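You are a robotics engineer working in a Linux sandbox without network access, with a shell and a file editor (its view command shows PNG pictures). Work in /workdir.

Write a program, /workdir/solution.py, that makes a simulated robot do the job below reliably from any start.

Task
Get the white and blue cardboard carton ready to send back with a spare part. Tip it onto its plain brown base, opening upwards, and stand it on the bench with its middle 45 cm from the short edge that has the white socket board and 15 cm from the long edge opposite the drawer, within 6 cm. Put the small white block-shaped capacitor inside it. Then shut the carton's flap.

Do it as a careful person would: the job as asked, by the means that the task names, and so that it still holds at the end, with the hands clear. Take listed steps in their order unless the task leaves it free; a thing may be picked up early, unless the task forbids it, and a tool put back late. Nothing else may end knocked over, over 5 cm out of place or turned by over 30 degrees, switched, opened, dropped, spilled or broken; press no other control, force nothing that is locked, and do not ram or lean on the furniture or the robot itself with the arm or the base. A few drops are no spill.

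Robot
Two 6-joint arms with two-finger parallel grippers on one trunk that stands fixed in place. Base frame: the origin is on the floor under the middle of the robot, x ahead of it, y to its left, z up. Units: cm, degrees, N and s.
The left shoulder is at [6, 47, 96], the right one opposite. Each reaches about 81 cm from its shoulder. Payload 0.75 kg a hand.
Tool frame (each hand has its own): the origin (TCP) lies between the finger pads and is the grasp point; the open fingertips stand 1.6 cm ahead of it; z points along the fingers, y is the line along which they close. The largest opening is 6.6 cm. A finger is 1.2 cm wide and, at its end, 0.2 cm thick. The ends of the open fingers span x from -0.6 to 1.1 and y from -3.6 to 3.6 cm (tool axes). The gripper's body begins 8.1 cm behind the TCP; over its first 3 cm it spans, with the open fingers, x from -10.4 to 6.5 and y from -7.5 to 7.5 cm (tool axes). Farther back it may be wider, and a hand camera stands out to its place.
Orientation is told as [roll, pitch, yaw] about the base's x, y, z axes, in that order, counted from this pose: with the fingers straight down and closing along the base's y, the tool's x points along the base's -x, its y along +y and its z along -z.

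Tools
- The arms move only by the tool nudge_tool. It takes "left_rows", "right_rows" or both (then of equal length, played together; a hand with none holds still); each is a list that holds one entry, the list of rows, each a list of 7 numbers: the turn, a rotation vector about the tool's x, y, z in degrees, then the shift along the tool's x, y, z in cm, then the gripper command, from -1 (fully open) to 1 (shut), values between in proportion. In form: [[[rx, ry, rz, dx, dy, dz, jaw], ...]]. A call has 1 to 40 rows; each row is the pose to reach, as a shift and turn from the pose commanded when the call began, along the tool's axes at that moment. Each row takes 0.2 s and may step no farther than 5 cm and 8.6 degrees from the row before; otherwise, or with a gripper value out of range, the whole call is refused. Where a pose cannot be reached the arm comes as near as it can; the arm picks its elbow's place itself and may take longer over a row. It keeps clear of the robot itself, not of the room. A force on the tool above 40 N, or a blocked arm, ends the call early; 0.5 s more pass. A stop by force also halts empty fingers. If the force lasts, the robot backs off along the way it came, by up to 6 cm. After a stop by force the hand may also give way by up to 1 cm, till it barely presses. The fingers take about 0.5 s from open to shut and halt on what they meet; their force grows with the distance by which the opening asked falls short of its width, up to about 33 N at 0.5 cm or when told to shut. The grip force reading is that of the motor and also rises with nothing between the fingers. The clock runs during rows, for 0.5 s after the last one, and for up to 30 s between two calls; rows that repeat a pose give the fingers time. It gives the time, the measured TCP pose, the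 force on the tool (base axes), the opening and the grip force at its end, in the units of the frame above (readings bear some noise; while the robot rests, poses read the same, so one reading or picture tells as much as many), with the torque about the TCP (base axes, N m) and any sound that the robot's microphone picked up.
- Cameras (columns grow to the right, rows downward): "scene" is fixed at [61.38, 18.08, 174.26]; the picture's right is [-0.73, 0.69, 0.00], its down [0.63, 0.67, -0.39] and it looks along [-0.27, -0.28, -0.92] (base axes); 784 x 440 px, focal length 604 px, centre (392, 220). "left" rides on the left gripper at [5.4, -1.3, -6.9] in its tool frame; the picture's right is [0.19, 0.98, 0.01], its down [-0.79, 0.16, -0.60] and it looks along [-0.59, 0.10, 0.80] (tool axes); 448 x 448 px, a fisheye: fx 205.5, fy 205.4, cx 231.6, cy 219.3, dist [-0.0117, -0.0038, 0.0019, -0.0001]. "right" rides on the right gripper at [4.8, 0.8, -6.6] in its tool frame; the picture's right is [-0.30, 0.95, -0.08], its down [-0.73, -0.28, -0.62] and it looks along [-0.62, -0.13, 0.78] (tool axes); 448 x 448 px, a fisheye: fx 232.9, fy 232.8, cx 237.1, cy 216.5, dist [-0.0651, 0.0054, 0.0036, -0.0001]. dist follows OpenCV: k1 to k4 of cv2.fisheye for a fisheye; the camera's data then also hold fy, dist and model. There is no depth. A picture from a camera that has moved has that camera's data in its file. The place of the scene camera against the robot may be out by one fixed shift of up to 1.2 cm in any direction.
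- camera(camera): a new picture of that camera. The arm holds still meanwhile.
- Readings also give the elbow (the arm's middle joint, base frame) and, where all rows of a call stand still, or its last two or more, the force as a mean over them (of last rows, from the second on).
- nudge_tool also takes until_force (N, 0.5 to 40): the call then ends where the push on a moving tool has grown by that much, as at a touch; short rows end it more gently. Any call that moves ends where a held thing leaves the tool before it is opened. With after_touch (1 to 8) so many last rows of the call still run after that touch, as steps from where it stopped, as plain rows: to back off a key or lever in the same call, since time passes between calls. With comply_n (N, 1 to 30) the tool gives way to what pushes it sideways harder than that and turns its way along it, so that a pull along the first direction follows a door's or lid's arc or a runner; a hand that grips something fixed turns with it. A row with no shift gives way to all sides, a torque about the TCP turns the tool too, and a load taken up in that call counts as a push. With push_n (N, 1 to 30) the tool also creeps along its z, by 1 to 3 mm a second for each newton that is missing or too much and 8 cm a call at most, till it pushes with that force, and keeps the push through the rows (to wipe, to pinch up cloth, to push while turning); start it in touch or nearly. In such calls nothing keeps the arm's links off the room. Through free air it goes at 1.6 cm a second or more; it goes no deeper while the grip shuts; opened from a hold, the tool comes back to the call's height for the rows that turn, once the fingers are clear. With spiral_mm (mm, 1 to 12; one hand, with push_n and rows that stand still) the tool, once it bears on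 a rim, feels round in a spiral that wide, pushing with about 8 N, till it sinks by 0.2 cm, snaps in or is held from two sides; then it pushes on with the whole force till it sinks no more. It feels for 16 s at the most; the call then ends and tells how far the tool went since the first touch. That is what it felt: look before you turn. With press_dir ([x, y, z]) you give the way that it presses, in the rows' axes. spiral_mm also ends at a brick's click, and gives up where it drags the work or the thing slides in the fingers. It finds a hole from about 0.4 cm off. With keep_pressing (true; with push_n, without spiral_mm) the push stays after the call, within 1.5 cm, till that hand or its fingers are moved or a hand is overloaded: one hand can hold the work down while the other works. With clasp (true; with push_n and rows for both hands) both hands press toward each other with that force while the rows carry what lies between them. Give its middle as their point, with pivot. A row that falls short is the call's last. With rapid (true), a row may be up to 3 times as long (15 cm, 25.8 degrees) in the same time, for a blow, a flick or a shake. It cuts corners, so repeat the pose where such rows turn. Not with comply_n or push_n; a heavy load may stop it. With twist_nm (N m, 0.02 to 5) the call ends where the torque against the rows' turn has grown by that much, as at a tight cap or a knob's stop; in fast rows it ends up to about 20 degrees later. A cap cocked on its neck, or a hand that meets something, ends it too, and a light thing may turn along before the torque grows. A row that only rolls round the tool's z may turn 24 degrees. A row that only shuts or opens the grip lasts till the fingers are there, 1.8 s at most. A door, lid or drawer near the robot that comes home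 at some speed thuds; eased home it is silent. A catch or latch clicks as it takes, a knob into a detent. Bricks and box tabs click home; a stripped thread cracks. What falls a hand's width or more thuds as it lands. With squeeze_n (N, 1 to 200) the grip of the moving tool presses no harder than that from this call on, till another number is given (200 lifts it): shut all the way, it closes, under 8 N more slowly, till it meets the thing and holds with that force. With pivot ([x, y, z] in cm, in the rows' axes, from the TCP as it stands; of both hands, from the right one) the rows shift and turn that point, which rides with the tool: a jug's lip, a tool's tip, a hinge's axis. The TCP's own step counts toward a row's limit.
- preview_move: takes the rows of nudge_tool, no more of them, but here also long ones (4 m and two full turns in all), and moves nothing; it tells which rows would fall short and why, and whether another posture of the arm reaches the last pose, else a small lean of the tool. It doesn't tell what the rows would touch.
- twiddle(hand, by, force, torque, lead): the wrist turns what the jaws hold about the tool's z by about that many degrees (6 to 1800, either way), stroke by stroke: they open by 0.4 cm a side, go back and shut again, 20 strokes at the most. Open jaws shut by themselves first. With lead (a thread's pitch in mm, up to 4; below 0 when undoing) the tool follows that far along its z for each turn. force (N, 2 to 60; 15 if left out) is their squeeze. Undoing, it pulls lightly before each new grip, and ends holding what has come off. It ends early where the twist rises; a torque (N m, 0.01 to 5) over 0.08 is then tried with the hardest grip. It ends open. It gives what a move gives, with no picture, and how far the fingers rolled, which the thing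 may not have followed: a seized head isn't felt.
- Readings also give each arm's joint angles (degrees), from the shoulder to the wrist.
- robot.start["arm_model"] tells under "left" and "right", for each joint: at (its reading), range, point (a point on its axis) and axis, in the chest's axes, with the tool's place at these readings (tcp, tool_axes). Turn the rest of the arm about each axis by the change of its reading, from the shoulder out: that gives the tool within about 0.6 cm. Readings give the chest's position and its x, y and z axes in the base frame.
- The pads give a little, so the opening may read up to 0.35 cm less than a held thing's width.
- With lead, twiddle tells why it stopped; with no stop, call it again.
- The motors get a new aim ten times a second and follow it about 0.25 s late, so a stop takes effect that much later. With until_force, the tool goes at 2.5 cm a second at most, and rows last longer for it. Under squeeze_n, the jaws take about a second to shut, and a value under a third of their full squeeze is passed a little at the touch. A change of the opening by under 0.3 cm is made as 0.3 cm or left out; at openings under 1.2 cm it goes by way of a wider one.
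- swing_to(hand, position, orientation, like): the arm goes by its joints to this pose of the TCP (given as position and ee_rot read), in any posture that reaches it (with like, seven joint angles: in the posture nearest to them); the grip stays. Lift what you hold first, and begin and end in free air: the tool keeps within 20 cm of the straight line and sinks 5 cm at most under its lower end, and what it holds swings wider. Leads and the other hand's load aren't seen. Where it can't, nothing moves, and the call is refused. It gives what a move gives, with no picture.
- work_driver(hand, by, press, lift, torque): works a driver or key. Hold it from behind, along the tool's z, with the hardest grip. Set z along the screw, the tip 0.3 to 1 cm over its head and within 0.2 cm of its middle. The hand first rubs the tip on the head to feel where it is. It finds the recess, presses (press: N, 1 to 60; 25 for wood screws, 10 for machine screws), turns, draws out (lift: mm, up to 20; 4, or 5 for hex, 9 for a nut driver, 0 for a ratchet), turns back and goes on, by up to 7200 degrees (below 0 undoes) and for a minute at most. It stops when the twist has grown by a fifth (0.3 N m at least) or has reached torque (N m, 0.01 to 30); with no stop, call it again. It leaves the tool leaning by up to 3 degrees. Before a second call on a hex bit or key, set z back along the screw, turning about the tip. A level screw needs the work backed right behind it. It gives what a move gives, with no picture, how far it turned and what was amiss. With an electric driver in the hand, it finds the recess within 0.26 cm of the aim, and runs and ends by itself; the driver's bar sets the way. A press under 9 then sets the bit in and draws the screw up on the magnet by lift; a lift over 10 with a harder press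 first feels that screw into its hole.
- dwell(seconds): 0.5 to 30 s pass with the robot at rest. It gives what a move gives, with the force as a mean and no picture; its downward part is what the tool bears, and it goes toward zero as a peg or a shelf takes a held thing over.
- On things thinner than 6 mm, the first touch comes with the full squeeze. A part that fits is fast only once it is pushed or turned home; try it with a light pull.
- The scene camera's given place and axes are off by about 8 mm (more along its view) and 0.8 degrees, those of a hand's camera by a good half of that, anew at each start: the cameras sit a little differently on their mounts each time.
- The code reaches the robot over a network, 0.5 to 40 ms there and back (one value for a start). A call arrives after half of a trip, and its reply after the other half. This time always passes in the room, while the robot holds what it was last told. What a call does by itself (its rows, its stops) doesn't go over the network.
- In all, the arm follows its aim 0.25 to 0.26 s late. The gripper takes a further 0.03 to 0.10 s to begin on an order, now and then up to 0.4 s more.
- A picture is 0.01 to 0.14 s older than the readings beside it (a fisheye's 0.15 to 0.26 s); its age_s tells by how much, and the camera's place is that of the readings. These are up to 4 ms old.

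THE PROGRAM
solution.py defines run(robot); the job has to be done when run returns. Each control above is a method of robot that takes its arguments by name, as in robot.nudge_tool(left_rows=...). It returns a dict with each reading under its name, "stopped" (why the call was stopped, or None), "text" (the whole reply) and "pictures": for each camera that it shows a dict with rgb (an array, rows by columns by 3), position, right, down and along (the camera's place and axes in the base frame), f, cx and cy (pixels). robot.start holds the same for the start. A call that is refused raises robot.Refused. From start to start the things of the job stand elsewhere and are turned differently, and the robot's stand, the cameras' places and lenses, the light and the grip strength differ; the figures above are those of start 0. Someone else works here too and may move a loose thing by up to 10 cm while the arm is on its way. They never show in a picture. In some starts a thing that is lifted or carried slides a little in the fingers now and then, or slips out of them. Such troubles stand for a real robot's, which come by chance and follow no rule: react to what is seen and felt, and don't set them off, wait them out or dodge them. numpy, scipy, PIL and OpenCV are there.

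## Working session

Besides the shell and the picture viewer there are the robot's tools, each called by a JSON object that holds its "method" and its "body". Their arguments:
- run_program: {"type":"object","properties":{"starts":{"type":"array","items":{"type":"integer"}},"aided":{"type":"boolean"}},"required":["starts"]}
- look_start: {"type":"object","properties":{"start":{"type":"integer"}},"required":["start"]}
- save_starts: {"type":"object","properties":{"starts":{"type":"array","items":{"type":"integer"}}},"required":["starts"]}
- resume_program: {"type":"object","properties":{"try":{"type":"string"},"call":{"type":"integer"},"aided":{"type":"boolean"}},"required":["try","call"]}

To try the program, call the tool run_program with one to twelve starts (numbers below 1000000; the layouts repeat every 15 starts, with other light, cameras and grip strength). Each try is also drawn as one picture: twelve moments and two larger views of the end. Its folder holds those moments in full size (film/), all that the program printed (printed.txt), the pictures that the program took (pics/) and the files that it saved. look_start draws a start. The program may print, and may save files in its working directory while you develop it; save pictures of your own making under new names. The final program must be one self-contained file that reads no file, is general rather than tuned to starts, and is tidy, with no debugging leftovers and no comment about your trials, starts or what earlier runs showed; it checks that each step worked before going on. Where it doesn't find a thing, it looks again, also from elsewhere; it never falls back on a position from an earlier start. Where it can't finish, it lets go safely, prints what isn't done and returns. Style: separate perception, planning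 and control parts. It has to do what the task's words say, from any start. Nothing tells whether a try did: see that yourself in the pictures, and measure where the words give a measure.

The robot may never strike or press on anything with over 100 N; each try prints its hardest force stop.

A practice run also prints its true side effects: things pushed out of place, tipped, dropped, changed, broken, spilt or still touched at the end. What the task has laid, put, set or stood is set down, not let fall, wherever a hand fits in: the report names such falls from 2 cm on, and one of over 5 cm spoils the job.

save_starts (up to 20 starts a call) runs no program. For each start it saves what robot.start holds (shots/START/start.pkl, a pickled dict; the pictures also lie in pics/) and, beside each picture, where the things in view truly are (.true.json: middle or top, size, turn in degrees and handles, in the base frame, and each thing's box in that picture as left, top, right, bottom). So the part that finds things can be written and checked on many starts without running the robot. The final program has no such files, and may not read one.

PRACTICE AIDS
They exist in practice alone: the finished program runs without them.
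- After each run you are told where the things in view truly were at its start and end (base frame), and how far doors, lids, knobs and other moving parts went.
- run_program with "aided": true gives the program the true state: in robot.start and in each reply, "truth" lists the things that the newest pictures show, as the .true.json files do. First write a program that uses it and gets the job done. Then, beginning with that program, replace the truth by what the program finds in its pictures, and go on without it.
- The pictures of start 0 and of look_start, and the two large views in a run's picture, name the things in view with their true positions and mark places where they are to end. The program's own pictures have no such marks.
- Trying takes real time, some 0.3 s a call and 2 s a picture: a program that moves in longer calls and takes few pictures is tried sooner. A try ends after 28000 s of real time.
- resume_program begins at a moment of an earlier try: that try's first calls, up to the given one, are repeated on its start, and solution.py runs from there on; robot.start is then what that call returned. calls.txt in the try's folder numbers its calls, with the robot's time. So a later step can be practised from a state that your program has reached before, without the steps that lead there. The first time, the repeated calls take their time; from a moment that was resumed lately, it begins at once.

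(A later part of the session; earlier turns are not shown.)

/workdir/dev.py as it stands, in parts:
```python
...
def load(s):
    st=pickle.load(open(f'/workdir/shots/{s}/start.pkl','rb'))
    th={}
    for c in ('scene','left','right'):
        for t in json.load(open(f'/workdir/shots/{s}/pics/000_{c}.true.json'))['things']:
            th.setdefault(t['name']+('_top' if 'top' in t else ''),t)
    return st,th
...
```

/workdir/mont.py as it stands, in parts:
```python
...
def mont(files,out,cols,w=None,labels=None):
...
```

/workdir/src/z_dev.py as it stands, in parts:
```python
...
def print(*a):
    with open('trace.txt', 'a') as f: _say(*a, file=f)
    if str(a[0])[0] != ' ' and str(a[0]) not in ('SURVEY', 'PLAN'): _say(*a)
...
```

{"method": "run_program", "body": {"starts": [2000,2001,2002,2003,2004,2005,2006,2007,2008,2009,2010,2011]}}

```text
start 2000: the program ran to its end; ended at 329 s after 193 calls; force stops 0; side effects: none; picture: runs/040_start2000/film.png
truly, at the start (base frame, cm): torch carton middle [52.6, -3.6, 81.3], turned 141.0 degrees; bench back strip top [80.5, -36.0, 76.0], turned 134.0 degrees; fan capacitor middle [45.8, -15.4, 76.9], turned -31.0 degrees; carton flap middle [59.7, -9.4, 78.6], turned to 77.2 degrees (shut 0.0, open 150.0); plastic cup middle [46.3, 9.3, 80.5], turned 143.0 degrees
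truly, at the end (base frame, cm): torch carton middle [64.8, -20.3, 79.4], turned 121.0 degrees; bench back strip top [80.5, -36.0, 76.0], turned 134.0 degrees; fan capacitor middle [64.3, -20.1, 77.0], turned -59.0 degrees; torch carton top [64.8, -20.3, 76.1], turned 121.0 degrees; carton flap middle [64.6, -19.9, 82.9], turned to -0.0 degrees (shut 0.0, open 150.0)
truly, parts that move: carton flap turns from 0 (shut) to 150 (open) degrees: 77.2 at the start, 0 to 122.2 on the way, -0 at the end; iron mains switch turns from -12 (shut) to 12 (open) degrees: -12 at the start, -12 to -12 on the way, -12 at the end
The carton stands packed and shut at its place.

start 2001: the program ran to its end; ended at 250 s after 155 calls; force stops 0; side effects: none; picture: runs/040_start2001/film.png
truly, at the start (base frame, cm): torch carton middle [45.9, -7.6, 82.6], turned 4.0 degrees; bench back strip top [46.3, -49.1, 76.6], turned 96.0 degrees; fan capacitor middle [36.6, -11.4, 77.5], turned 133.0 degrees; torch carton top [45.9, -4.4, 82.5], turned 4.0 degrees; carton flap middle [45.5, -16.3, 79.4], turned to 71.5 degrees (shut 0.0, open 150.0); plastic cup middle [45.5, 8.4, 81.1], turned 127.0 degrees
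truly, at the end (base frame, cm): torch carton middle [45.8, -26.4, 80.0], turned 96.0 degrees; bench back strip top [46.3, -49.1, 76.6], turned 96.0 degrees; fan capacitor middle [45.6, -27.2, 77.7], turned -84.0 degrees; torch carton top [45.8, -26.4, 76.8], turned 96.0 degrees; carton flap middle [45.7, -25.9, 83.5], turned to -0.0 degrees (shut 0.0, open 150.0)
truly, parts that move: carton flap turns from 0 (shut) to 150 (open) degrees: 71.5 at the start, -0 to 109.5 on the way, -0 at the end; iron mains switch turns from -12 (shut) to 12 (open) degrees: -12 at the start, -12 to -12 on the way, -12 at the end
The carton stands packed and shut at its place.

start 2002: the program ran to its end; ended at 255 s after 151 calls; force stops 0; side effects: none; picture: runs/040_start2002/film.png
truly, at the start (base frame, cm): torch carton middle [38.9, -32.2, 79.6], turned 94.0 degrees; bench back strip top [39.6, -80.7, 76.2], turned 94.0 degrees; fan capacitor middle [41.3, -43.1, 77.1], turned -160.0 degrees; torch carton top [38.9, -32.2, 76.3], turned 94.0 degrees; carton flap middle [39.1, -36.3, 88.5], turned to 81.7 degrees (shut 0.0, open 150.0); plastic cup middle [36.4, -20.0, 80.7], turned 39.0 degrees; top left small parts cabinet drawer middle [23.1, 89.9, 113.6], slid to 0.0 (shut 0.0, open 12.5); top second small parts cabinet drawer middle [32.8, 90.5, 113.6], slid to 0.0 (shut 0.0, open 12.5)
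truly, at the end (base frame, cm): torch carton middle [38.7, -58.9, 79.6], turned 94.0 degrees; bench back strip top [39.6, -80.7, 76.2], turned 94.0 degrees; carton flap middle [38.7, -58.4, 83.0], turned to -0.0 degrees (shut 0.0, open 150.0); top left small parts cabinet drawer middle [23.1, 89.9, 113.6], slid to 0.0 (shut 0.0, open 12.5)
truly, parts that move: carton flap turns from 0 (shut) to 150 (open) degrees: 81.7 at the start, -0 to 144.5 on the way, -0 at the end; top left small parts cabinet drawer slides from 0 (shut) to 125 (open) mm: 0 at the start, 0 to 0 on the way, 0 at the end; top second small parts cabinet drawer slides from 0 (shut) to 125 (open) mm: 0 at the start, 0 to 0 on the way, 0 at the end; iron mains switch turns from -12 (shut) to 12 (open) degrees: -12 at the start, -12 to -12 on the way, -12 at the end
Setback: the carton is not where it was seen.
The carton stands packed and shut at its place.

start 2003: the program ran to its end; ended at 286 s after 168 calls; force stops 0; side effects: none; picture: runs/040_start2003/film.png
truly, at the start (base frame, cm): torch carton middle [46.4, 1.8, 79.5], turned 135.0 degrees; bench back strip top [79.0, -34.1, 76.1], turned 135.0 degrees; fan capacitor middle [47.4, -8.4, 77.0], turned 23.0 degrees; torch carton top [46.4, 1.8, 76.2], turned 135.0 degrees; carton flap middle [49.8, -1.6, 88.4], turned to 88.4 degrees (shut 0.0, open 150.0); plastic cup middle [38.8, 9.8, 80.6], turned 110.0 degrees
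truly, at the end (base frame, cm): torch carton middle [63.8, -16.6, 79.5], turned 135.0 degrees; bench back strip top [79.0, -34.1, 76.1], turned 135.0 degrees; torch carton top [63.8, -16.6, 76.2], turned 135.0 degrees; carton flap middle [63.5, -16.3, 83.0], turned to -0.0 degrees (shut 0.0, open 150.0)
truly, parts that move: carton flap turns from 0 (shut) to 150 (open) degrees: 88.4 at the start, -0 to 110.4 on the way, -0 at the end; iron mains switch turns from -12 (shut) to 12 (open) degrees: -12 at the start, -12 to -12 on the way, -12 at the end
Setback: the carton is not where it was seen.
The carton stands packed and shut at its place.

start 2004: the program ran to its end; ended at 255 s after 145 calls; force stops 0; side effects: none; picture: runs/040_start2004/film.png
truly, at the start (base frame, cm): torch carton middle [56.2, -3.1, 80.6], turned 133.0 degrees; bench back strip top [82.5, -31.4, 75.5], turned 136.0 degrees; fan capacitor middle [42.0, -5.6, 76.4], turned -169.0 degrees; carton flap middle [62.3, -9.6, 76.5], turned to 81.0 degrees (shut 0.0, open 150.0); plastic cup middle [46.8, 10.2, 80.0], turned 118.0 degrees
truly, at the end (base frame, cm): torch carton middle [65.6, -16.6, 79.0], turned 135.0 degrees; bench back strip top [82.5, -31.4, 75.5], turned 136.0 degrees; fan capacitor middle [66.2, -15.9, 76.6], turned -45.0 degrees; torch carton top [65.6, -16.6, 75.7], turned 135.0 degrees; carton flap middle [65.2, -16.3, 82.4], turned to -0.0 degrees (shut 0.0, open 150.0)
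truly, parts that move: carton flap turns from 0 (shut) to 150 (open) degrees: 81 at the start, -0 to 115.5 on the way, -0 at the end; iron mains switch turns from -12 (shut) to 12 (open) degrees: -12 at the start, -12 to -12 on the way, -12 at the end
The carton stands packed and shut at its place.

start 2005: the program ran to its end; ended at 324 s after 193 calls; force stops 0; side effects: none; picture: runs/040_start2005/film.png
truly, at the start (base frame, cm): torch carton middle [51.9, 8.0, 80.2], turned 95.0 degrees; bench back strip top [53.6, -40.6, 76.8], turned 95.0 degrees; fan capacitor middle [41.2, -5.7, 77.7], turned -115.0 degrees; torch carton top [51.9, 8.0, 76.9], turned 95.0 degrees; carton flap middle [52.4, 2.9, 89.1], turned to 92.4 degrees (shut 0.0, open 150.0); plastic cup middle [54.4, 18.4, 81.3], turned 139.0 degrees
truly, at the end (base frame, cm): torch carton middle [50.1, -18.7, 80.2], turned 94.0 degrees; bench back strip top [53.6, -40.6, 76.8], turned 95.0 degrees; fan capacitor middle [50.9, -19.2, 77.8], turned -86.0 degrees; torch carton top [50.1, -18.7, 76.9], turned 94.0 degrees; carton flap middle [50.1, -18.2, 83.6], turned to -0.0 degrees (shut 0.0, open 150.0)
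truly, parts that move: carton flap turns from 0 (shut) to 150 (open) degrees: 92.4 at the start, 0 to 113.3 on the way, -0 at the end; iron mains switch turns from -12 (shut) to 12 (open) degrees: -12 at the start, -12 to -12 on the way, -12 at the end
The carton stands packed and shut at its place.

start 2006: the program ran to its end; ended at 261 s after 148 calls; force stops 0; side effects: none; picture: runs/040_start2006/film.png
truly, at the start (base frame, cm): torch carton middle [53.1, 0.1, 82.2], turned 48.0 degrees; bench back strip top [82.0, -29.9, 76.2], turned 138.0 degrees; fan capacitor middle [48.5, -5.9, 77.1], turned -103.0 degrees; torch carton top [50.8, 2.4, 82.2], turned 48.0 degrees; carton flap middle [59.0, -6.7, 77.6], turned to 87.8 degrees (shut 0.0, open 150.0); plastic cup middle [43.1, 7.9, 80.7], turned 145.0 degrees
truly, at the end (base frame, cm): torch carton middle [64.9, -16.0, 79.6], turned 137.0 degrees; bench back strip top [82.0, -29.9, 76.2], turned 138.0 degrees; torch carton top [64.9, -16.0, 76.3], turned 137.0 degrees; carton flap middle [64.6, -15.7, 83.1], turned to -0.0 degrees (shut 0.0, open 150.0)
truly, parts that move: carton flap turns from 0 (shut) to 150 (open) degrees: 87.8 at the start, -0 to 113.7 on the way, -0 at the end; iron mains switch turns from -12 (shut) to 12 (open) degrees: -12 at the start, -12 to -12 on the way, -12 at the end
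The carton stands packed and shut at its place.

start 2007: the program ran to its end; ended at 248 s after 139 calls; force stops 0; side effects: none; picture: runs/040_start2007/film.png
truly, at the start (base frame, cm): torch carton middle [50.8, -2.5, 81.7], turned 93.0 degrees; bench back strip top [50.4, -43.1, 76.7], turned 96.0 degrees; fan capacitor middle [40.3, -4.5, 77.6], turned -63.0 degrees; torch carton top [50.7, 0.8, 81.7], turned 93.0 degrees; carton flap middle [51.3, -11.5, 76.9], turned to 89.6 degrees (shut 0.0, open 150.0); plastic cup middle [51.9, 13.3, 81.2], turned 45.0 degrees
truly, at the end (base frame, cm): torch carton middle [48.0, -19.5, 80.1], turned 36.0 degrees; bench back strip top [50.4, -43.1, 76.7], turned 96.0 degrees; torch carton top [48.0, -19.5, 76.8], turned 36.0 degrees; carton flap middle [48.4, -19.2, 83.5], turned to -0.0 degrees (shut 0.0, open 150.0)
truly, parts that move: carton flap turns from 0 (shut) to 150 (open) degrees: 89.6 at the start, -0 to 115.4 on the way, -0 at the end; iron mains switch turns from -12 (shut) to 12 (open) degrees: -12 at the start, -12 to -12 on the way, -12 at the end
The carton stands packed and shut at its place.

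start 2008: the program ran to its end; ended at 210 s after 117 calls; force stops 0; side effects: none; picture: runs/040_start2008/film.png
truly, at the start (base frame, cm): torch carton middle [43.7, -1.3, 81.8], turned 92.0 degrees; bench back strip top [45.7, -43.1, 76.8], turned 96.0 degrees; fan capacitor middle [32.0, -10.1, 77.7], turned -101.0 degrees; torch carton top [43.6, 2.0, 81.8], turned 92.0 degrees; carton flap middle [44.1, -10.2, 77.8], turned to 80.9 degrees (shut 0.0, open 150.0); plastic cup middle [45.1, 11.1, 81.3], turned 61.0 degrees
truly, at the end (base frame, cm): torch carton middle [44.9, -22.2, 80.2], turned 37.0 degrees; bench back strip top [45.7, -43.1, 76.8], turned 96.0 degrees; fan capacitor middle [44.2, -21.4, 77.9], turned -145.0 degrees; torch carton top [44.9, -22.2, 77.0], turned 37.0 degrees; carton flap middle [45.3, -21.9, 83.7], turned to -0.0 degrees (shut 0.0, open 150.0)
truly, parts that move: carton flap turns from 0 (shut) to 150 (open) degrees: 80.9 at the start, -0 to 115.9 on the way, -0 at the end; iron mains switch turns from -12 (shut) to 12 (open) degrees: -12 at the start, -12 to -12 on the way, -12 at the end
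The carton stands packed and shut at its place.

start 2009: the program ran to its end; ended at 251 s after 152 calls; force stops 0; side effects: none; picture: runs/040_start2009/film.png
truly, at the start (base frame, cm): torch carton middle [54.7, 0.7, 81.3], turned 118.0 degrees; bench back strip top [77.4, -32.5, 76.3], turned 130.0 degrees; fan capacitor middle [36.4, 0.7, 77.2], turned -74.0 degrees; torch carton top [53.2, 3.6, 81.3], turned 118.0 degrees; carton flap middle [58.9, -7.2, 77.2], turned to 82.6 degrees (shut 0.0, open 150.0); plastic cup middle [48.5, 14.0, 80.8], turned 88.0 degrees
truly, at the end (base frame, cm): torch carton middle [62.9, -15.2, 79.7], turned 133.0 degrees; bench back strip top [77.4, -32.5, 76.3], turned 130.0 degrees; fan capacitor middle [63.1, -16.3, 77.4], turned -47.0 degrees; torch carton top [62.9, -15.2, 76.5], turned 133.0 degrees; carton flap middle [62.6, -14.9, 83.2], turned to -0.0 degrees (shut 0.0, open 150.0)
truly, parts that move: carton flap turns from 0 (shut) to 150 (open) degrees: 82.6 at the start, -0 to 114.1 on the way, -0 at the end; iron mains switch turns from -12 (shut) to 12 (open) degrees: -12 at the start, -12 to -12 on the way, -12 at the end
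The carton stands packed and shut at its place.

start 2010: the program ran to its end; ended at 253 s after 150 calls; force stops 0; side effects: none; picture: runs/040_start2010/film.png
truly, at the start (base frame, cm): torch carton middle [45.8, 5.2, 79.3], turned 141.0 degrees; bench back strip top [81.7, -27.5, 75.8], turned 141.0 degrees; fan capacitor middle [48.7, -10.7, 76.7], turned 112.0 degrees; torch carton top [45.8, 5.2, 76.0], turned 141.0 degrees; carton flap middle [49.0, 2.6, 88.1], turned to 81.7 degrees (shut 0.0, open 150.0); plastic cup middle [36.9, 12.2, 80.3], turned 176.0 degrees
truly, at the end (base frame, cm): torch carton middle [63.7, -14.1, 79.3], turned 141.0 degrees; bench back strip top [81.7, -27.5, 75.8], turned 141.0 degrees; carton flap middle [63.4, -13.9, 82.7], turned to -0.0 degrees (shut 0.0, open 150.0)
truly, parts that move: carton flap turns from 0 (shut) to 150 (open) degrees: 81.7 at the start, -0 to 111.6 on the way, -0 at the end; iron mains switch turns from -12 (shut) to 12 (open) degrees: -12 at the start, -12 to -12 on the way, -12 at the end
The carton stands packed and shut at its place.

start 2011: the program ran to its end; ended at 247 s after 142 calls; force stops 0; side effects: none; picture: runs/040_start2011/film.png
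truly, at the start (base frame, cm): torch carton middle [40.6, -5.7, 81.7], turned 81.0 degrees; bench back strip top [41.1, -43.1, 76.7], turned 95.0 degrees; fan capacitor middle [26.9, -2.8, 77.6], turned -47.0 degrees; torch carton top [41.1, -2.5, 81.7], turned 81.0 degrees; carton flap middle [39.3, -14.6, 77.2], turned to 86.5 degrees (shut 0.0, open 150.0); plastic cup middle [42.1, 11.2, 81.2], turned 131.0 degrees; spirit pad tin middle [53.2, -19.9, 77.7], turned 86.0 degrees
truly, at the end (base frame, cm): torch carton middle [37.8, -20.8, 80.1], turned 50.0 degrees; bench back strip top [41.1, -43.1, 76.7], turned 95.0 degrees; fan capacitor middle [38.4, -21.1, 77.8], turned -129.0 degrees; torch carton top [37.8, -20.8, 76.9], turned 50.0 degrees; carton flap middle [38.1, -20.4, 83.6], turned to -0.0 degrees (shut 0.0, open 150.0)
truly, parts that move: carton flap turns from 0 (shut) to 150 (open) degrees: 86.5 at the start, -0 to 119.7 on the way, -0 at the end; iron mains switch turns from -12 (shut) to 12 (open) degrees: -12 at the start, -12 to -12 on the way, -12 at the end
The carton stands packed and shut at its place.
```

```bash
cd /workdir && cat > miss.py <<'E'
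import numpy as np,sys
def miss(c,s,yaw):
    a=np.radians(yaw+180);u=np.array([np.cos(a),np.sin(a)]);v=np.array([-u[1],u[0]])
    d=np.array(c)-s;p=np.array([68+d@u,12.3+d@v]);return p.round(1),round(float(np.hypot(*(p-[45,15]))),1)
if __name__=='__main__':
  for n,c,s,y in [(2000,(64.8,-20.3),(80.5,-36),134),(2001,(45.8,-26.4),(46.3,-49.1),96),(2002,(38.7,-58.9),(39.6,-80.7),94),(2003,(63.8,-16.6),(79,-34.1),135),(2004,(65.6,-16.6),(82.5,-31.4),136),(2005,(50.1,-18.7),(53.6,-40.6),95),(2006,(64.9,-16),(82,-29.9),138),(2007,(48,-19.5),(50.4,-43.1),96),(2008,(44.9,-22.2),(45.7,-43.1),96),(2009,(62.9,-15.2),(77.4,-32.5),130),(2010,(63.7,-14.1),(81.7,-27.5),141),(2011,(37.8,-20.8),(41.1,-43.1),95)]: print(n,*miss(c,s,y))
E
python miss.py; ls runs/040_start2002 runs/040_start2002/pics | head -80; cat mont.py; cat show.py
```

```text
2000 [45.8 11.9] 3.2
2001 [45.4 14.2] 0.9
2002 [46.2 12.9] 2.4
2003 [44.9 13.9] 1.1
2004 [45.6 11.2] 3.8
2005 [45.9 10.7] 4.4
2006 [46.  11.2] 3.9
2007 [44.3 12.4] 2.7
2008 [47.1 13.7] 2.5
2009 [45.4 12.3] 2.7
2010 [45.6 11.4] 3.7
2011 [45.5 11. ] 4.1
runs/040_start2002:
calls.txt
film
film.png
pics
printed.txt
solution.py

runs/040_start2002/pics:
000_left.json
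000_left.png
000_right.json
000_right.png
000_scene.json
000_scene.png
003_scene.json
003_scene.png
007_scene.json
007_scene.png
008_right.json
008_right.png
012_scene.json
012_scene.png
017_scene.json
017_scene.png
018_right.json
018_right.png
021_scene.json
021_scene.png
022_right.json
022_right.png
024_scene.json
024_scene.png
025_right.json
025_right.png
032_scene.json
032_scene.png
036_scene.json
036_scene.png
037_right.json
037_right.png
040_scene.json
040_scene.png
041_right.json
041_right.png
043_scene.json
043_scene.png
044_right.json
044_right.png
046_scene.json
046_scene.png
049_scene.json
049_scene.png
053_scene.json
053_scene.png
054_right.json
054_right.png
058_scene.json
058_scene.png
059_right.json
059_right.png
061_scene.json
061_scene.png
062_right.json
062_right.png
064_scene.json
064_scene.png
065_right.json
065_right.png
071_scene.json
071_scene.png
072_right.json
072_right.png
074_scene.json
074_scene.png
075_right.json
075_right.png
077_scene.json
077_scene.png
078_right.json
import sys,cv2,numpy as np
def mont(files,out,cols,w=None,labels=None):
    ims=[cv2.imread(f) if isinstance(f,str) else f for f in files]
    if w: ims=[cv2.resize(i,(w,int(i.shape[0]*w/i.shape[1])),interpolation=cv2.INTER_AREA if w<i.shape[1] else cv2.INTER_CUBIC) for i in ims]
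    H=max(i.shape[0] for i in ims);W=max(i.shape[1] for i in ims)
    rows=(len(ims)+cols-1)//cols
    o=np.zeros((rows*H,cols*W,3),np.uint8)
    for k,i in enumerate(ims):
        i=i.copy()
        if labels: cv2.putText(i,str(labels[k]),(5,20),0,0.6,(0,255,255),2)
        o[k//cols*H:k//cols*H+i.shape[0],k%cols*W:k%cols*W+i.shape[1]]=i
    cv2.imwrite(out,o)
if __name__=='__main__':
    mont(sys.argv[4:],sys.argv[1],int(sys.argv[2]),int(sys.argv[3]) or None,[f.split('/')[-1][:-4] for f in sys.argv[4:]])
from dev import *
import sol as S
from mont import mont
ims=[];lab=[]
for a in sys.argv[1:]:
    run,ks=a.split(':');L=log(run)
    for k in ks.split(','):
        raw=k.endswith('r');k=int(k.rstrip('r'));e=L[k];v=log_view(S,e);lab.append(f'{run}:{k}')
        f=e.get('fit') or e.get('expected') or (L[min(k+1,len(L)-1)].get('fit')) or L[min(k+1,len(L)-1)]['scene'][1:3];c=S.Carton(*f[:2])
        if e['side'] and e.get('fit'): v.pose=f[2]@S.inverse(e['tool'])@v.pose
        if raw: ims.append(np.ascontiguousarray(e['pic']['rgb'][...,::-1]))
        elif e['side']: im=shown(v,2);draw_carton(S,v,c,im,k=2);ims.append(im)
        else: ims.append(crop_carton(S,v,c,448,40))
mont(ims,'v/a.png',min(4,len(ims)),380,lab)
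```

View /workdir/runs/040_start2002/film.png

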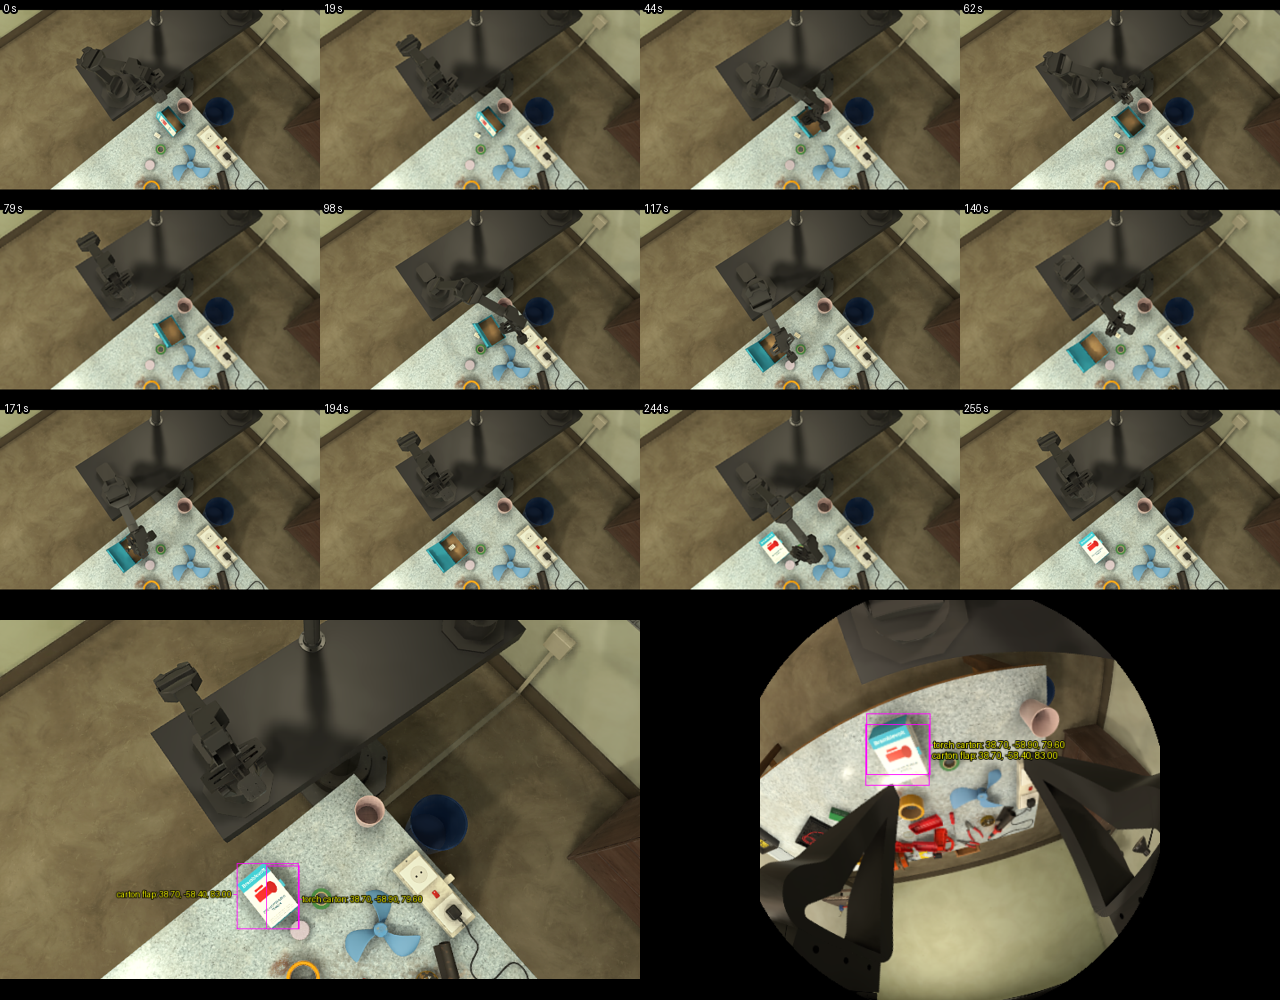

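```bash
cd /workdir && cat > inside.py <<'E'
import sys,glob,json,cv2,numpy as np
from mont import mont
ims=[];lab=[]
for a in sys.argv[1:]:
    run,x,y,z=a.split(',');p=np.array([x,y,z],float);r,s=run.split('_')
    fs=sorted(glob.glob(f'runs/{r}_start{s}/pics/*_scene.png'))[-12:]
    for f in fs:
        j=json.load(open(f[:-3]+'json'));d=p-j['position'];u=j['cx']+j['f']*(d@j['right'])/(d@j['along']);v=j['cy']+j['f']*(d@j['down'])/(d@j['along'])
        im=cv2.getRectSubPix(cv2.imread(f),(130,130),(u,v));ims.append(im);lab.append(s if f==fs[0] else '')
mont(ims,'v/a.png',12,130,lab)
E
python inside.py 040_2003,63.8,-16.6,79.5 040_2006,64.9,-16,79.6 040_2007,48,-19.5,80.1 040_2010,63.7,-14.1,79.3; grep -n "GOAL" sol.py
```

```text
120:GOAL = np.array([45.0, 15.0, 0.0])      # from the socket board's edge, from the front edge
873:        score *= (self.local[..., :2].min(2) > 2) & (norm(self.local - GOAL) < 50) & (self.local[..., 1] < 35)
1080:        return apply(self.bench, GOAL[None])[0]
1085:        return apply(self.bench, GOAL + np.array([[-20.0, -5.0, 0.0], [10.0, 0.0, 0.0], [-10.0, 14.0, 0.0]]))
1405:    poses = upright_poses(scene, [GOAL] + [GOAL + radius * turn(Z, heading)[:3, 0]
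1426:    poses = upright_poses(scene, [here + part * (GOAL - here) + aside * Y
```

View /workdir/v/a.png

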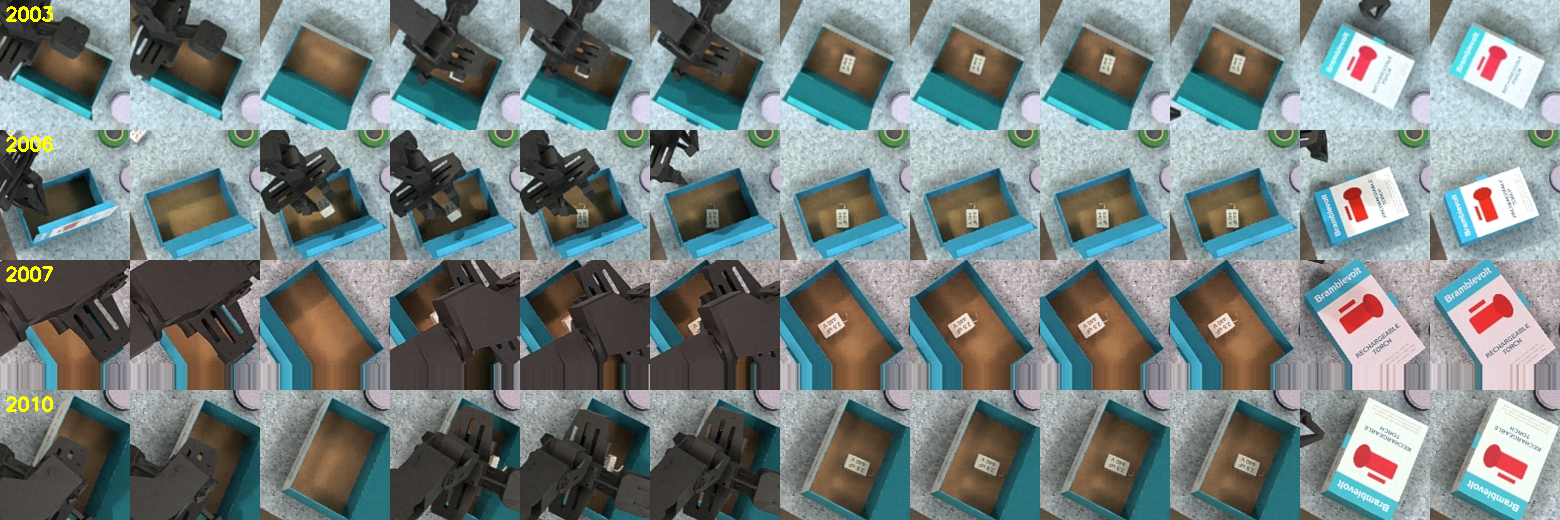

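View /workdir/runs/040_start2005/film.png

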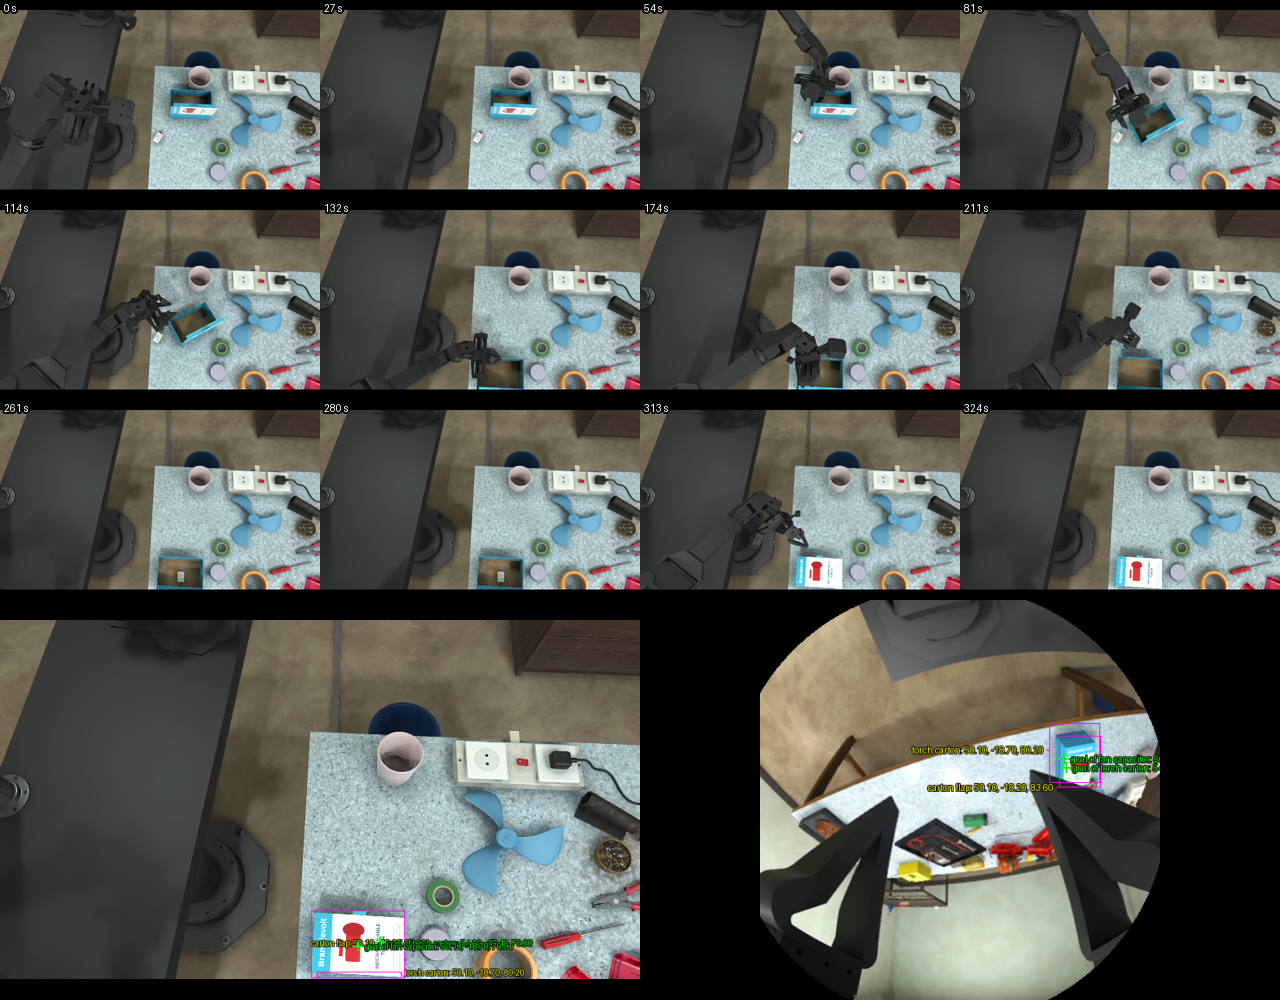

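{"method": "run_program", "body": {"starts": [2012,2013,2014,2015,2016,2017,2018,2019,2020,2021,2022,2023]}}

```text
start 2012: the program ran to its end; ended at 249 s after 151 calls; force stops 0; side effects: none; picture: runs/041_start2012/film.png
truly, at the start (base frame, cm): torch carton middle [47.4, 4.4, 79.1], turned 135.0 degrees; bench back strip top [80.0, -31.6, 75.7], turned 135.0 degrees; fan capacitor middle [42.2, -6.9, 76.6], turned -131.0 degrees; torch carton top [47.4, 4.4, 75.8], turned 135.0 degrees; carton flap middle [49.9, 1.9, 87.8], turned to 75.1 degrees (shut 0.0, open 150.0); plastic cup middle [42.7, 15.2, 80.2], turned 164.0 degrees
truly, at the end (base frame, cm): torch carton middle [63.9, -16.6, 79.1], turned 121.0 degrees; bench back strip top [80.0, -31.6, 75.7], turned 135.0 degrees; carton flap middle [63.7, -16.2, 82.5], turned to -0.0 degrees (shut 0.0, open 150.0)
truly, parts that move: carton flap turns from 0 (shut) to 150 (open) degrees: 75.1 at the start, -0 to 115.2 on the way, -0 at the end; iron mains switch turns from -12 (shut) to 12 (open) degrees: -12 at the start, -12 to -12 on the way, -12 at the end
The carton stands packed and shut at its place.

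start 2013: the program ran to its end; ended at 221 s after 127 calls; force stops 0; side effects: none; picture: runs/041_start2013/film.png
truly, at the start (base frame, cm): torch carton middle [54.9, -3.9, 80.8], turned 122.0 degrees; bench back strip top [81.4, -34.5, 75.2], turned 136.0 degrees; fan capacitor middle [50.1, -14.7, 76.1], turned 16.0 degrees; torch carton top [53.2, -1.2, 80.1], turned 122.0 degrees; carton flap middle [60.1, -12.4, 77.9], turned to 92.2 degrees (shut 0.0, open 150.0); plastic cup middle [48.2, 8.4, 79.7], turned 79.0 degrees
truly, at the end (base frame, cm): torch carton middle [65.2, -19.4, 78.6], turned 137.0 degrees; bench back strip top [81.4, -34.5, 75.2], turned 136.0 degrees; fan capacitor middle [68.9, -19.0, 76.2], turned 176.0 degrees; torch carton top [65.2, -19.4, 75.3], turned 137.0 degrees; carton flap middle [64.8, -19.1, 82.0], turned to -0.0 degrees (shut 0.0, open 150.0)
truly, parts that move: carton flap turns from 0 (shut) to 150 (open) degrees: 92.2 at the start, -0 to 109.4 on the way, -0 at the end; iron mains switch turns from -12 (shut) to 12 (open) degrees: -12 at the start, -12 to -12 on the way, -12 at the end
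The carton stands packed and shut at its place.

start 2014: the program ran to its end; ended at 291 s after 161 calls; force stops 0; side effects: none; picture: runs/041_start2014/film.png
truly, at the start (base frame, cm): torch carton middle [36.3, 9.5, 79.7], turned 91.0 degrees; bench back strip top [34.9, -39.1, 76.3], turned 91.0 degrees; fan capacitor middle [26.6, 3.4, 77.2], turned 108.0 degrees; torch carton top [36.3, 9.5, 76.5], turned 91.0 degrees; carton flap middle [36.4, 4.2, 88.7], turned to 94.5 degrees (shut 0.0, open 150.0); plastic cup middle [40.0, 19.3, 80.8], turned 89.0 degrees
truly, at the end (base frame, cm): torch carton middle [36.4, -17.0, 79.7], turned 76.0 degrees; bench back strip top [34.9, -39.1, 76.3], turned 91.0 degrees; carton flap middle [36.5, -16.6, 83.2], turned to -0.0 degrees (shut 0.0, open 150.0)
truly, parts that move: carton flap turns from 0 (shut) to 150 (open) degrees: 94.5 at the start, -0 to 117.4 on the way, -0 at the end; iron mains switch turns from -12 (shut) to 12 (open) degrees: -12 at the start, -12 to -12 on the way, -12 at the end
Setback: the carton is not where it was seen.
The carton stands packed and shut at its place.

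start 2015: the program ran to its end; ended at 260 s after 159 calls; force stops 0; side effects: none; picture: runs/041_start2015/film.png
truly, at the start (base frame, cm): torch carton middle [53.3, -3.9, 82.2], turned 133.0 degrees; bench back strip top [80.5, -36.0, 76.5], turned 134.0 degrees; fan capacitor middle [45.8, -15.4, 77.4], turned -31.0 degrees; torch carton top [51.1, -1.6, 81.4], turned 133.0 degrees; carton flap middle [60.0, -11.1, 79.7], turned to 88.7 degrees (shut 0.0, open 150.0); plastic cup middle [46.3, 9.3, 81.0], turned 143.0 degrees
truly, at the end (base frame, cm): torch carton middle [63.8, -21.3, 79.9], turned 120.0 degrees; bench back strip top [80.5, -36.0, 76.5], turned 134.0 degrees; fan capacitor middle [63.5, -21.1, 77.5], turned -58.0 degrees; torch carton top [63.8, -21.3, 76.6], turned 120.0 degrees; carton flap middle [63.6, -20.9, 83.4], turned to -0.0 degrees (shut 0.0, open 150.0)
truly, parts that move: carton flap turns from 0 (shut) to 150 (open) degrees: 88.7 at the start, -0 to 113.6 on the way, -0 at the end; iron mains switch turns from -12 (shut) to 12 (open) degrees: -12 at the start, -12 to -12 on the way, -12 at the end
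The carton stands packed and shut at its place.

start 2016: the program ran to its end; ended at 278 s after 157 calls; force stops 0; side effects: none; picture: runs/041_start2016/film.png
truly, at the start (base frame, cm): torch carton middle [47.7, 64.2, 82.3], turned 116.0 degrees; bench back strip top [77.9, 34.6, 76.4], turned 141.0 degrees; fan capacitor middle [44.3, 54.4, 77.3], turned 177.0 degrees; carton flap middle [54.9, 58.1, 79.2], turned to 83.5 degrees (shut 0.0, open 150.0)
truly, at the end (base frame, cm): torch carton middle [61.4, 50.9, 79.8], turned 82.0 degrees; bench back strip top [77.9, 34.6, 76.4], turned 141.0 degrees; carton flap middle [61.5, 51.3, 83.3], turned to -0.0 degrees (shut 0.0, open 150.0)
truly, parts that move: carton flap turns from 0 (shut) to 150 (open) degrees: 83.5 at the start, -0 to 116.4 on the way, -0 at the end; iron mains switch turns from -12 (shut) to 12 (open) degrees: -12 at the start, -12 to -12 on the way, -12 at the end
Setback: the carton is not where it was seen.
The carton stands packed and shut at its place.

start 2017: the program ran to its end; ended at 216 s after 135 calls; force stops 0; side effects: none; picture: runs/041_start2017/film.png
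truly, at the start (base frame, cm): torch carton middle [38.9, -32.1, 78.8], turned 94.0 degrees; bench back strip top [39.6, -80.7, 75.4], turned 94.0 degrees; fan capacitor middle [41.3, -43.1, 76.3], turned -160.0 degrees; torch carton top [38.9, -32.1, 75.5], turned 94.0 degrees; carton flap middle [39.1, -35.5, 87.5], turned to 72.9 degrees (shut 0.0, open 150.0); top left small parts cabinet drawer middle [23.1, 89.9, 112.8], slid to 0.0 (shut 0.0, open 12.5); top second small parts cabinet drawer middle [32.8, 90.5, 112.8], slid to 0.0 (shut 0.0, open 12.5); plastic cup middle [36.4, -20.0, 79.9], turned 39.0 degrees; insulating tape middle [48.5, -46.7, 76.3], turned 45.0 degrees
truly, at the end (base frame, cm): torch carton middle [38.8, -58.8, 78.8], turned 94.0 degrees; bench back strip top [39.6, -80.7, 75.4], turned 94.0 degrees; carton flap middle [38.7, -58.4, 82.3], turned to -0.0 degrees (shut 0.0, open 150.0); top left small parts cabinet drawer middle [23.1, 89.9, 112.8], slid to 0.0 (shut 0.0, open 12.5)
truly, parts that move: carton flap turns from 0 (shut) to 150 (open) degrees: 72.9 at the start, -0 to 110.5 on the way, -0 at the end; top left small parts cabinet drawer slides from 0 (shut) to 125 (open) mm: 0 at the start, 0 to 0 on the way, 0 at the end; top second small parts cabinet drawer slides from 0 (shut) to 125 (open) mm: 0 at the start, 0 to 0 on the way, 0 at the end; iron mains switch turns from -12 (shut) to 12 (open) degrees: -12 at the start, -12 to -12 on the way, -12 at the end
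The carton stands packed and shut at its place.

start 2018: the program ran to its end; ended at 246 s after 143 calls; force stops 0; side effects: none; picture: runs/041_start2018/film.png
truly, at the start (base frame, cm): torch carton middle [46.4, 1.8, 80.0], turned 135.0 degrees; bench back strip top [79.0, -34.1, 76.6], turned 135.0 degrees; fan capacitor middle [47.4, -8.4, 77.5], turned 23.0 degrees; torch carton top [46.4, 1.8, 76.8], turned 135.0 degrees; carton flap middle [50.0, -1.8, 89.0], turned to 91.8 degrees (shut 0.0, open 150.0); plastic cup middle [38.8, 9.8, 81.1], turned 110.0 degrees
truly, at the end (base frame, cm): torch carton middle [61.5, -17.2, 80.0], turned 136.0 degrees; bench back strip top [79.0, -34.1, 76.6], turned 135.0 degrees; torch carton top [61.5, -17.2, 76.8], turned 136.0 degrees; carton flap middle [61.2, -16.8, 83.5], turned to -0.0 degrees (shut 0.0, open 150.0)
truly, parts that move: carton flap turns from 0 (shut) to 150 (open) degrees: 91.8 at the start, -0 to 108.6 on the way, -0 at the end; iron mains switch turns from -12 (shut) to 12 (open) degrees: -12 at the start, -12 to -12 on the way, -12 at the end
The carton stands packed and shut at its place.

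start 2019: the program ran to its end; ended at 307 s after 170 calls; force stops 0; side effects: none; picture: runs/041_start2019/film.png
truly, at the start (base frame, cm): torch carton middle [55.4, -1.3, 81.6], turned 130.0 degrees; bench back strip top [82.5, -31.4, 76.6], turned 136.0 degrees; fan capacitor middle [42.0, -5.6, 77.5], turned -169.0 degrees; torch carton top [53.3, 1.2, 81.6], turned 130.0 degrees; carton flap middle [61.0, -8.0, 78.2], turned to 73.9 degrees (shut 0.0, open 150.0); plastic cup middle [46.8, 10.2, 81.1], turned 118.0 degrees
truly, at the end (base frame, cm): torch carton middle [65.5, -16.9, 80.0], turned 136.0 degrees; bench back strip top [82.5, -31.4, 76.6], turned 136.0 degrees; fan capacitor middle [66.1, -16.7, 77.6], turned -45.0 degrees; torch carton top [65.5, -16.9, 76.7], turned 136.0 degrees; carton flap middle [65.2, -16.6, 83.5], turned to -0.0 degrees (shut 0.0, open 150.0)
truly, parts that move: carton flap turns from 0 (shut) to 150 (open) degrees: 73.9 at the start, -0 to 111.6 on the way, -0 at the end; iron mains switch turns from -12 (shut) to 12 (open) degrees: -12 at the start, -12 to -12 on the way, -12 at the end
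Setback: the carton is not where it was seen.
The carton stands packed and shut at its place.

start 2020: the program ran to its end; ended at 227 s after 138 calls; force stops 0; side effects: none; picture: runs/041_start2020/film.png
truly, at the start (base frame, cm): torch carton middle [35.7, 71.1, 79.6], turned 140.0 degrees; bench back strip top [71.2, 38.0, 76.2], turned 140.0 degrees; fan capacitor middle [37.8, 53.9, 77.1], turned -70.0 degrees; torch carton top [35.7, 71.1, 76.3], turned 140.0 degrees; carton flap middle [38.5, 68.8, 88.4], turned to 76.1 degrees (shut 0.0, open 150.0)
truly, at the end (base frame, cm): torch carton middle [54.1, 52.2, 79.6], turned 80.0 degrees; bench back strip top [71.2, 38.0, 76.2], turned 140.0 degrees; carton flap middle [54.2, 52.6, 83.0], turned to -0.0 degrees (shut 0.0, open 150.0)
truly, parts that move: carton flap turns from 0 (shut) to 150 (open) degrees: 76.1 at the start, -0 to 130.4 on the way, -0 at the end; iron mains switch turns from -12 (shut) to 12 (open) degrees: -12 at the start, -12 to -12 on the way, -12 at the end
The carton stands packed and shut at its place.

start 2021: the program ran to its end; ended at 256 s after 142 calls; force stops 0; side effects: none; picture: runs/041_start2021/film.png
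truly, at the start (base frame, cm): torch carton middle [53.7, -0.3, 82.9], turned 48.0 degrees; bench back strip top [82.0, -29.9, 76.9], turned 138.0 degrees; fan capacitor middle [48.5, -5.9, 77.8], turned -103.0 degrees; torch carton top [51.4, 2.0, 82.9], turned 48.0 degrees; carton flap middle [59.5, -7.2, 78.2], turned to 88.9 degrees (shut 0.0, open 150.0); plastic cup middle [43.1, 7.9, 81.4], turned 145.0 degrees
truly, at the end (base frame, cm): torch carton middle [64.6, -15.6, 80.3], turned 138.0 degrees; bench back strip top [82.0, -29.9, 76.9], turned 138.0 degrees; torch carton top [64.6, -15.6, 77.1], turned 138.0 degrees; carton flap middle [64.3, -15.3, 83.8], turned to -0.0 degrees (shut 0.0, open 150.0)
truly, parts that move: carton flap turns from 0 (shut) to 150 (open) degrees: 88.9 at the start, -0 to 114.2 on the way, -0 at the end; iron mains switch turns from -12 (shut) to 12 (open) degrees: -12 at the start, -12 to -12 on the way, -12 at the end
The carton stands packed and shut at its place.

start 2022: the program ran to its end; ended at 216 s after 128 calls; force stops 0; side effects: spirit tin was pushed out of place; picture: runs/041_start2022/film.png
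truly, at the start (base frame, cm): torch carton middle [47.7, 63.7, 82.4], turned 61.0 degrees; bench back strip top [77.0, 34.8, 76.4], turned 141.0 degrees; fan capacitor middle [42.6, 54.9, 77.3], turned -15.0 degrees; torch carton top [45.4, 66.0, 82.3], turned 61.0 degrees; carton flap middle [53.8, 56.9, 77.5], turned to 92.7 degrees (shut 0.0, open 150.0)
truly, at the end (base frame, cm): torch carton middle [60.2, 48.9, 79.8], turned 82.0 degrees; bench back strip top [77.0, 34.8, 76.4], turned 141.0 degrees; torch carton top [60.2, 48.9, 76.5], turned 82.0 degrees; carton flap middle [60.2, 49.4, 83.3], turned to -0.0 degrees (shut 0.0, open 150.0)
truly, parts that move: carton flap turns from 0 (shut) to 150 (open) degrees: 92.7 at the start, -0 to 113.4 on the way, -0 at the end; iron mains switch turns from -12 (shut) to 12 (open) degrees: -12 at the start, -12 to -12 on the way, -12 at the end
The carton stands packed and shut at its place.

start 2023: the program ran to its end; ended at 281 s after 152 calls; force stops 0; side effects: none; picture: runs/041_start2023/film.png
truly, at the start (base frame, cm): torch carton middle [37.4, -38.6, 80.1], turned 89.0 degrees; bench back strip top [39.3, -79.0, 75.1], turned 96.0 degrees; fan capacitor middle [25.6, -46.0, 76.0], turned -101.0 degrees; torch carton top [37.4, -35.3, 80.1], turned 89.0 degrees; carton flap middle [37.2, -47.5, 76.0], turned to 82.1 degrees (shut 0.0, open 150.0); plastic cup middle [38.7, -24.7, 79.6], turned 61.0 degrees; insulating tape middle [49.5, -42.4, 76.0], turned 89.0 degrees; spirit pad tin middle [48.3, -52.1, 76.0], turned 59.0 degrees
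truly, at the end (base frame, cm): torch carton middle [38.8, -59.0, 78.5], turned 36.0 degrees; bench back strip top [39.3, -79.0, 75.1], turned 96.0 degrees; carton flap middle [39.2, -58.8, 82.0], turned to -0.0 degrees (shut 0.0, open 150.0)
truly, parts that move: carton flap turns from 0 (shut) to 150 (open) degrees: 82.1 at the start, -0 to 117.3 on the way, -0 at the end; iron mains switch turns from -12 (shut) to 12 (open) degrees: -12 at the start, -12 to -12 on the way, -12 at the end; top left small parts cabinet drawer slides from 0 (shut) to 125 (open) mm: 0 at the start, 0 to 0 on the way, 0 at the end
Setback: the capacitor is not where it was seen.
The carton stands packed and shut at its place.
```

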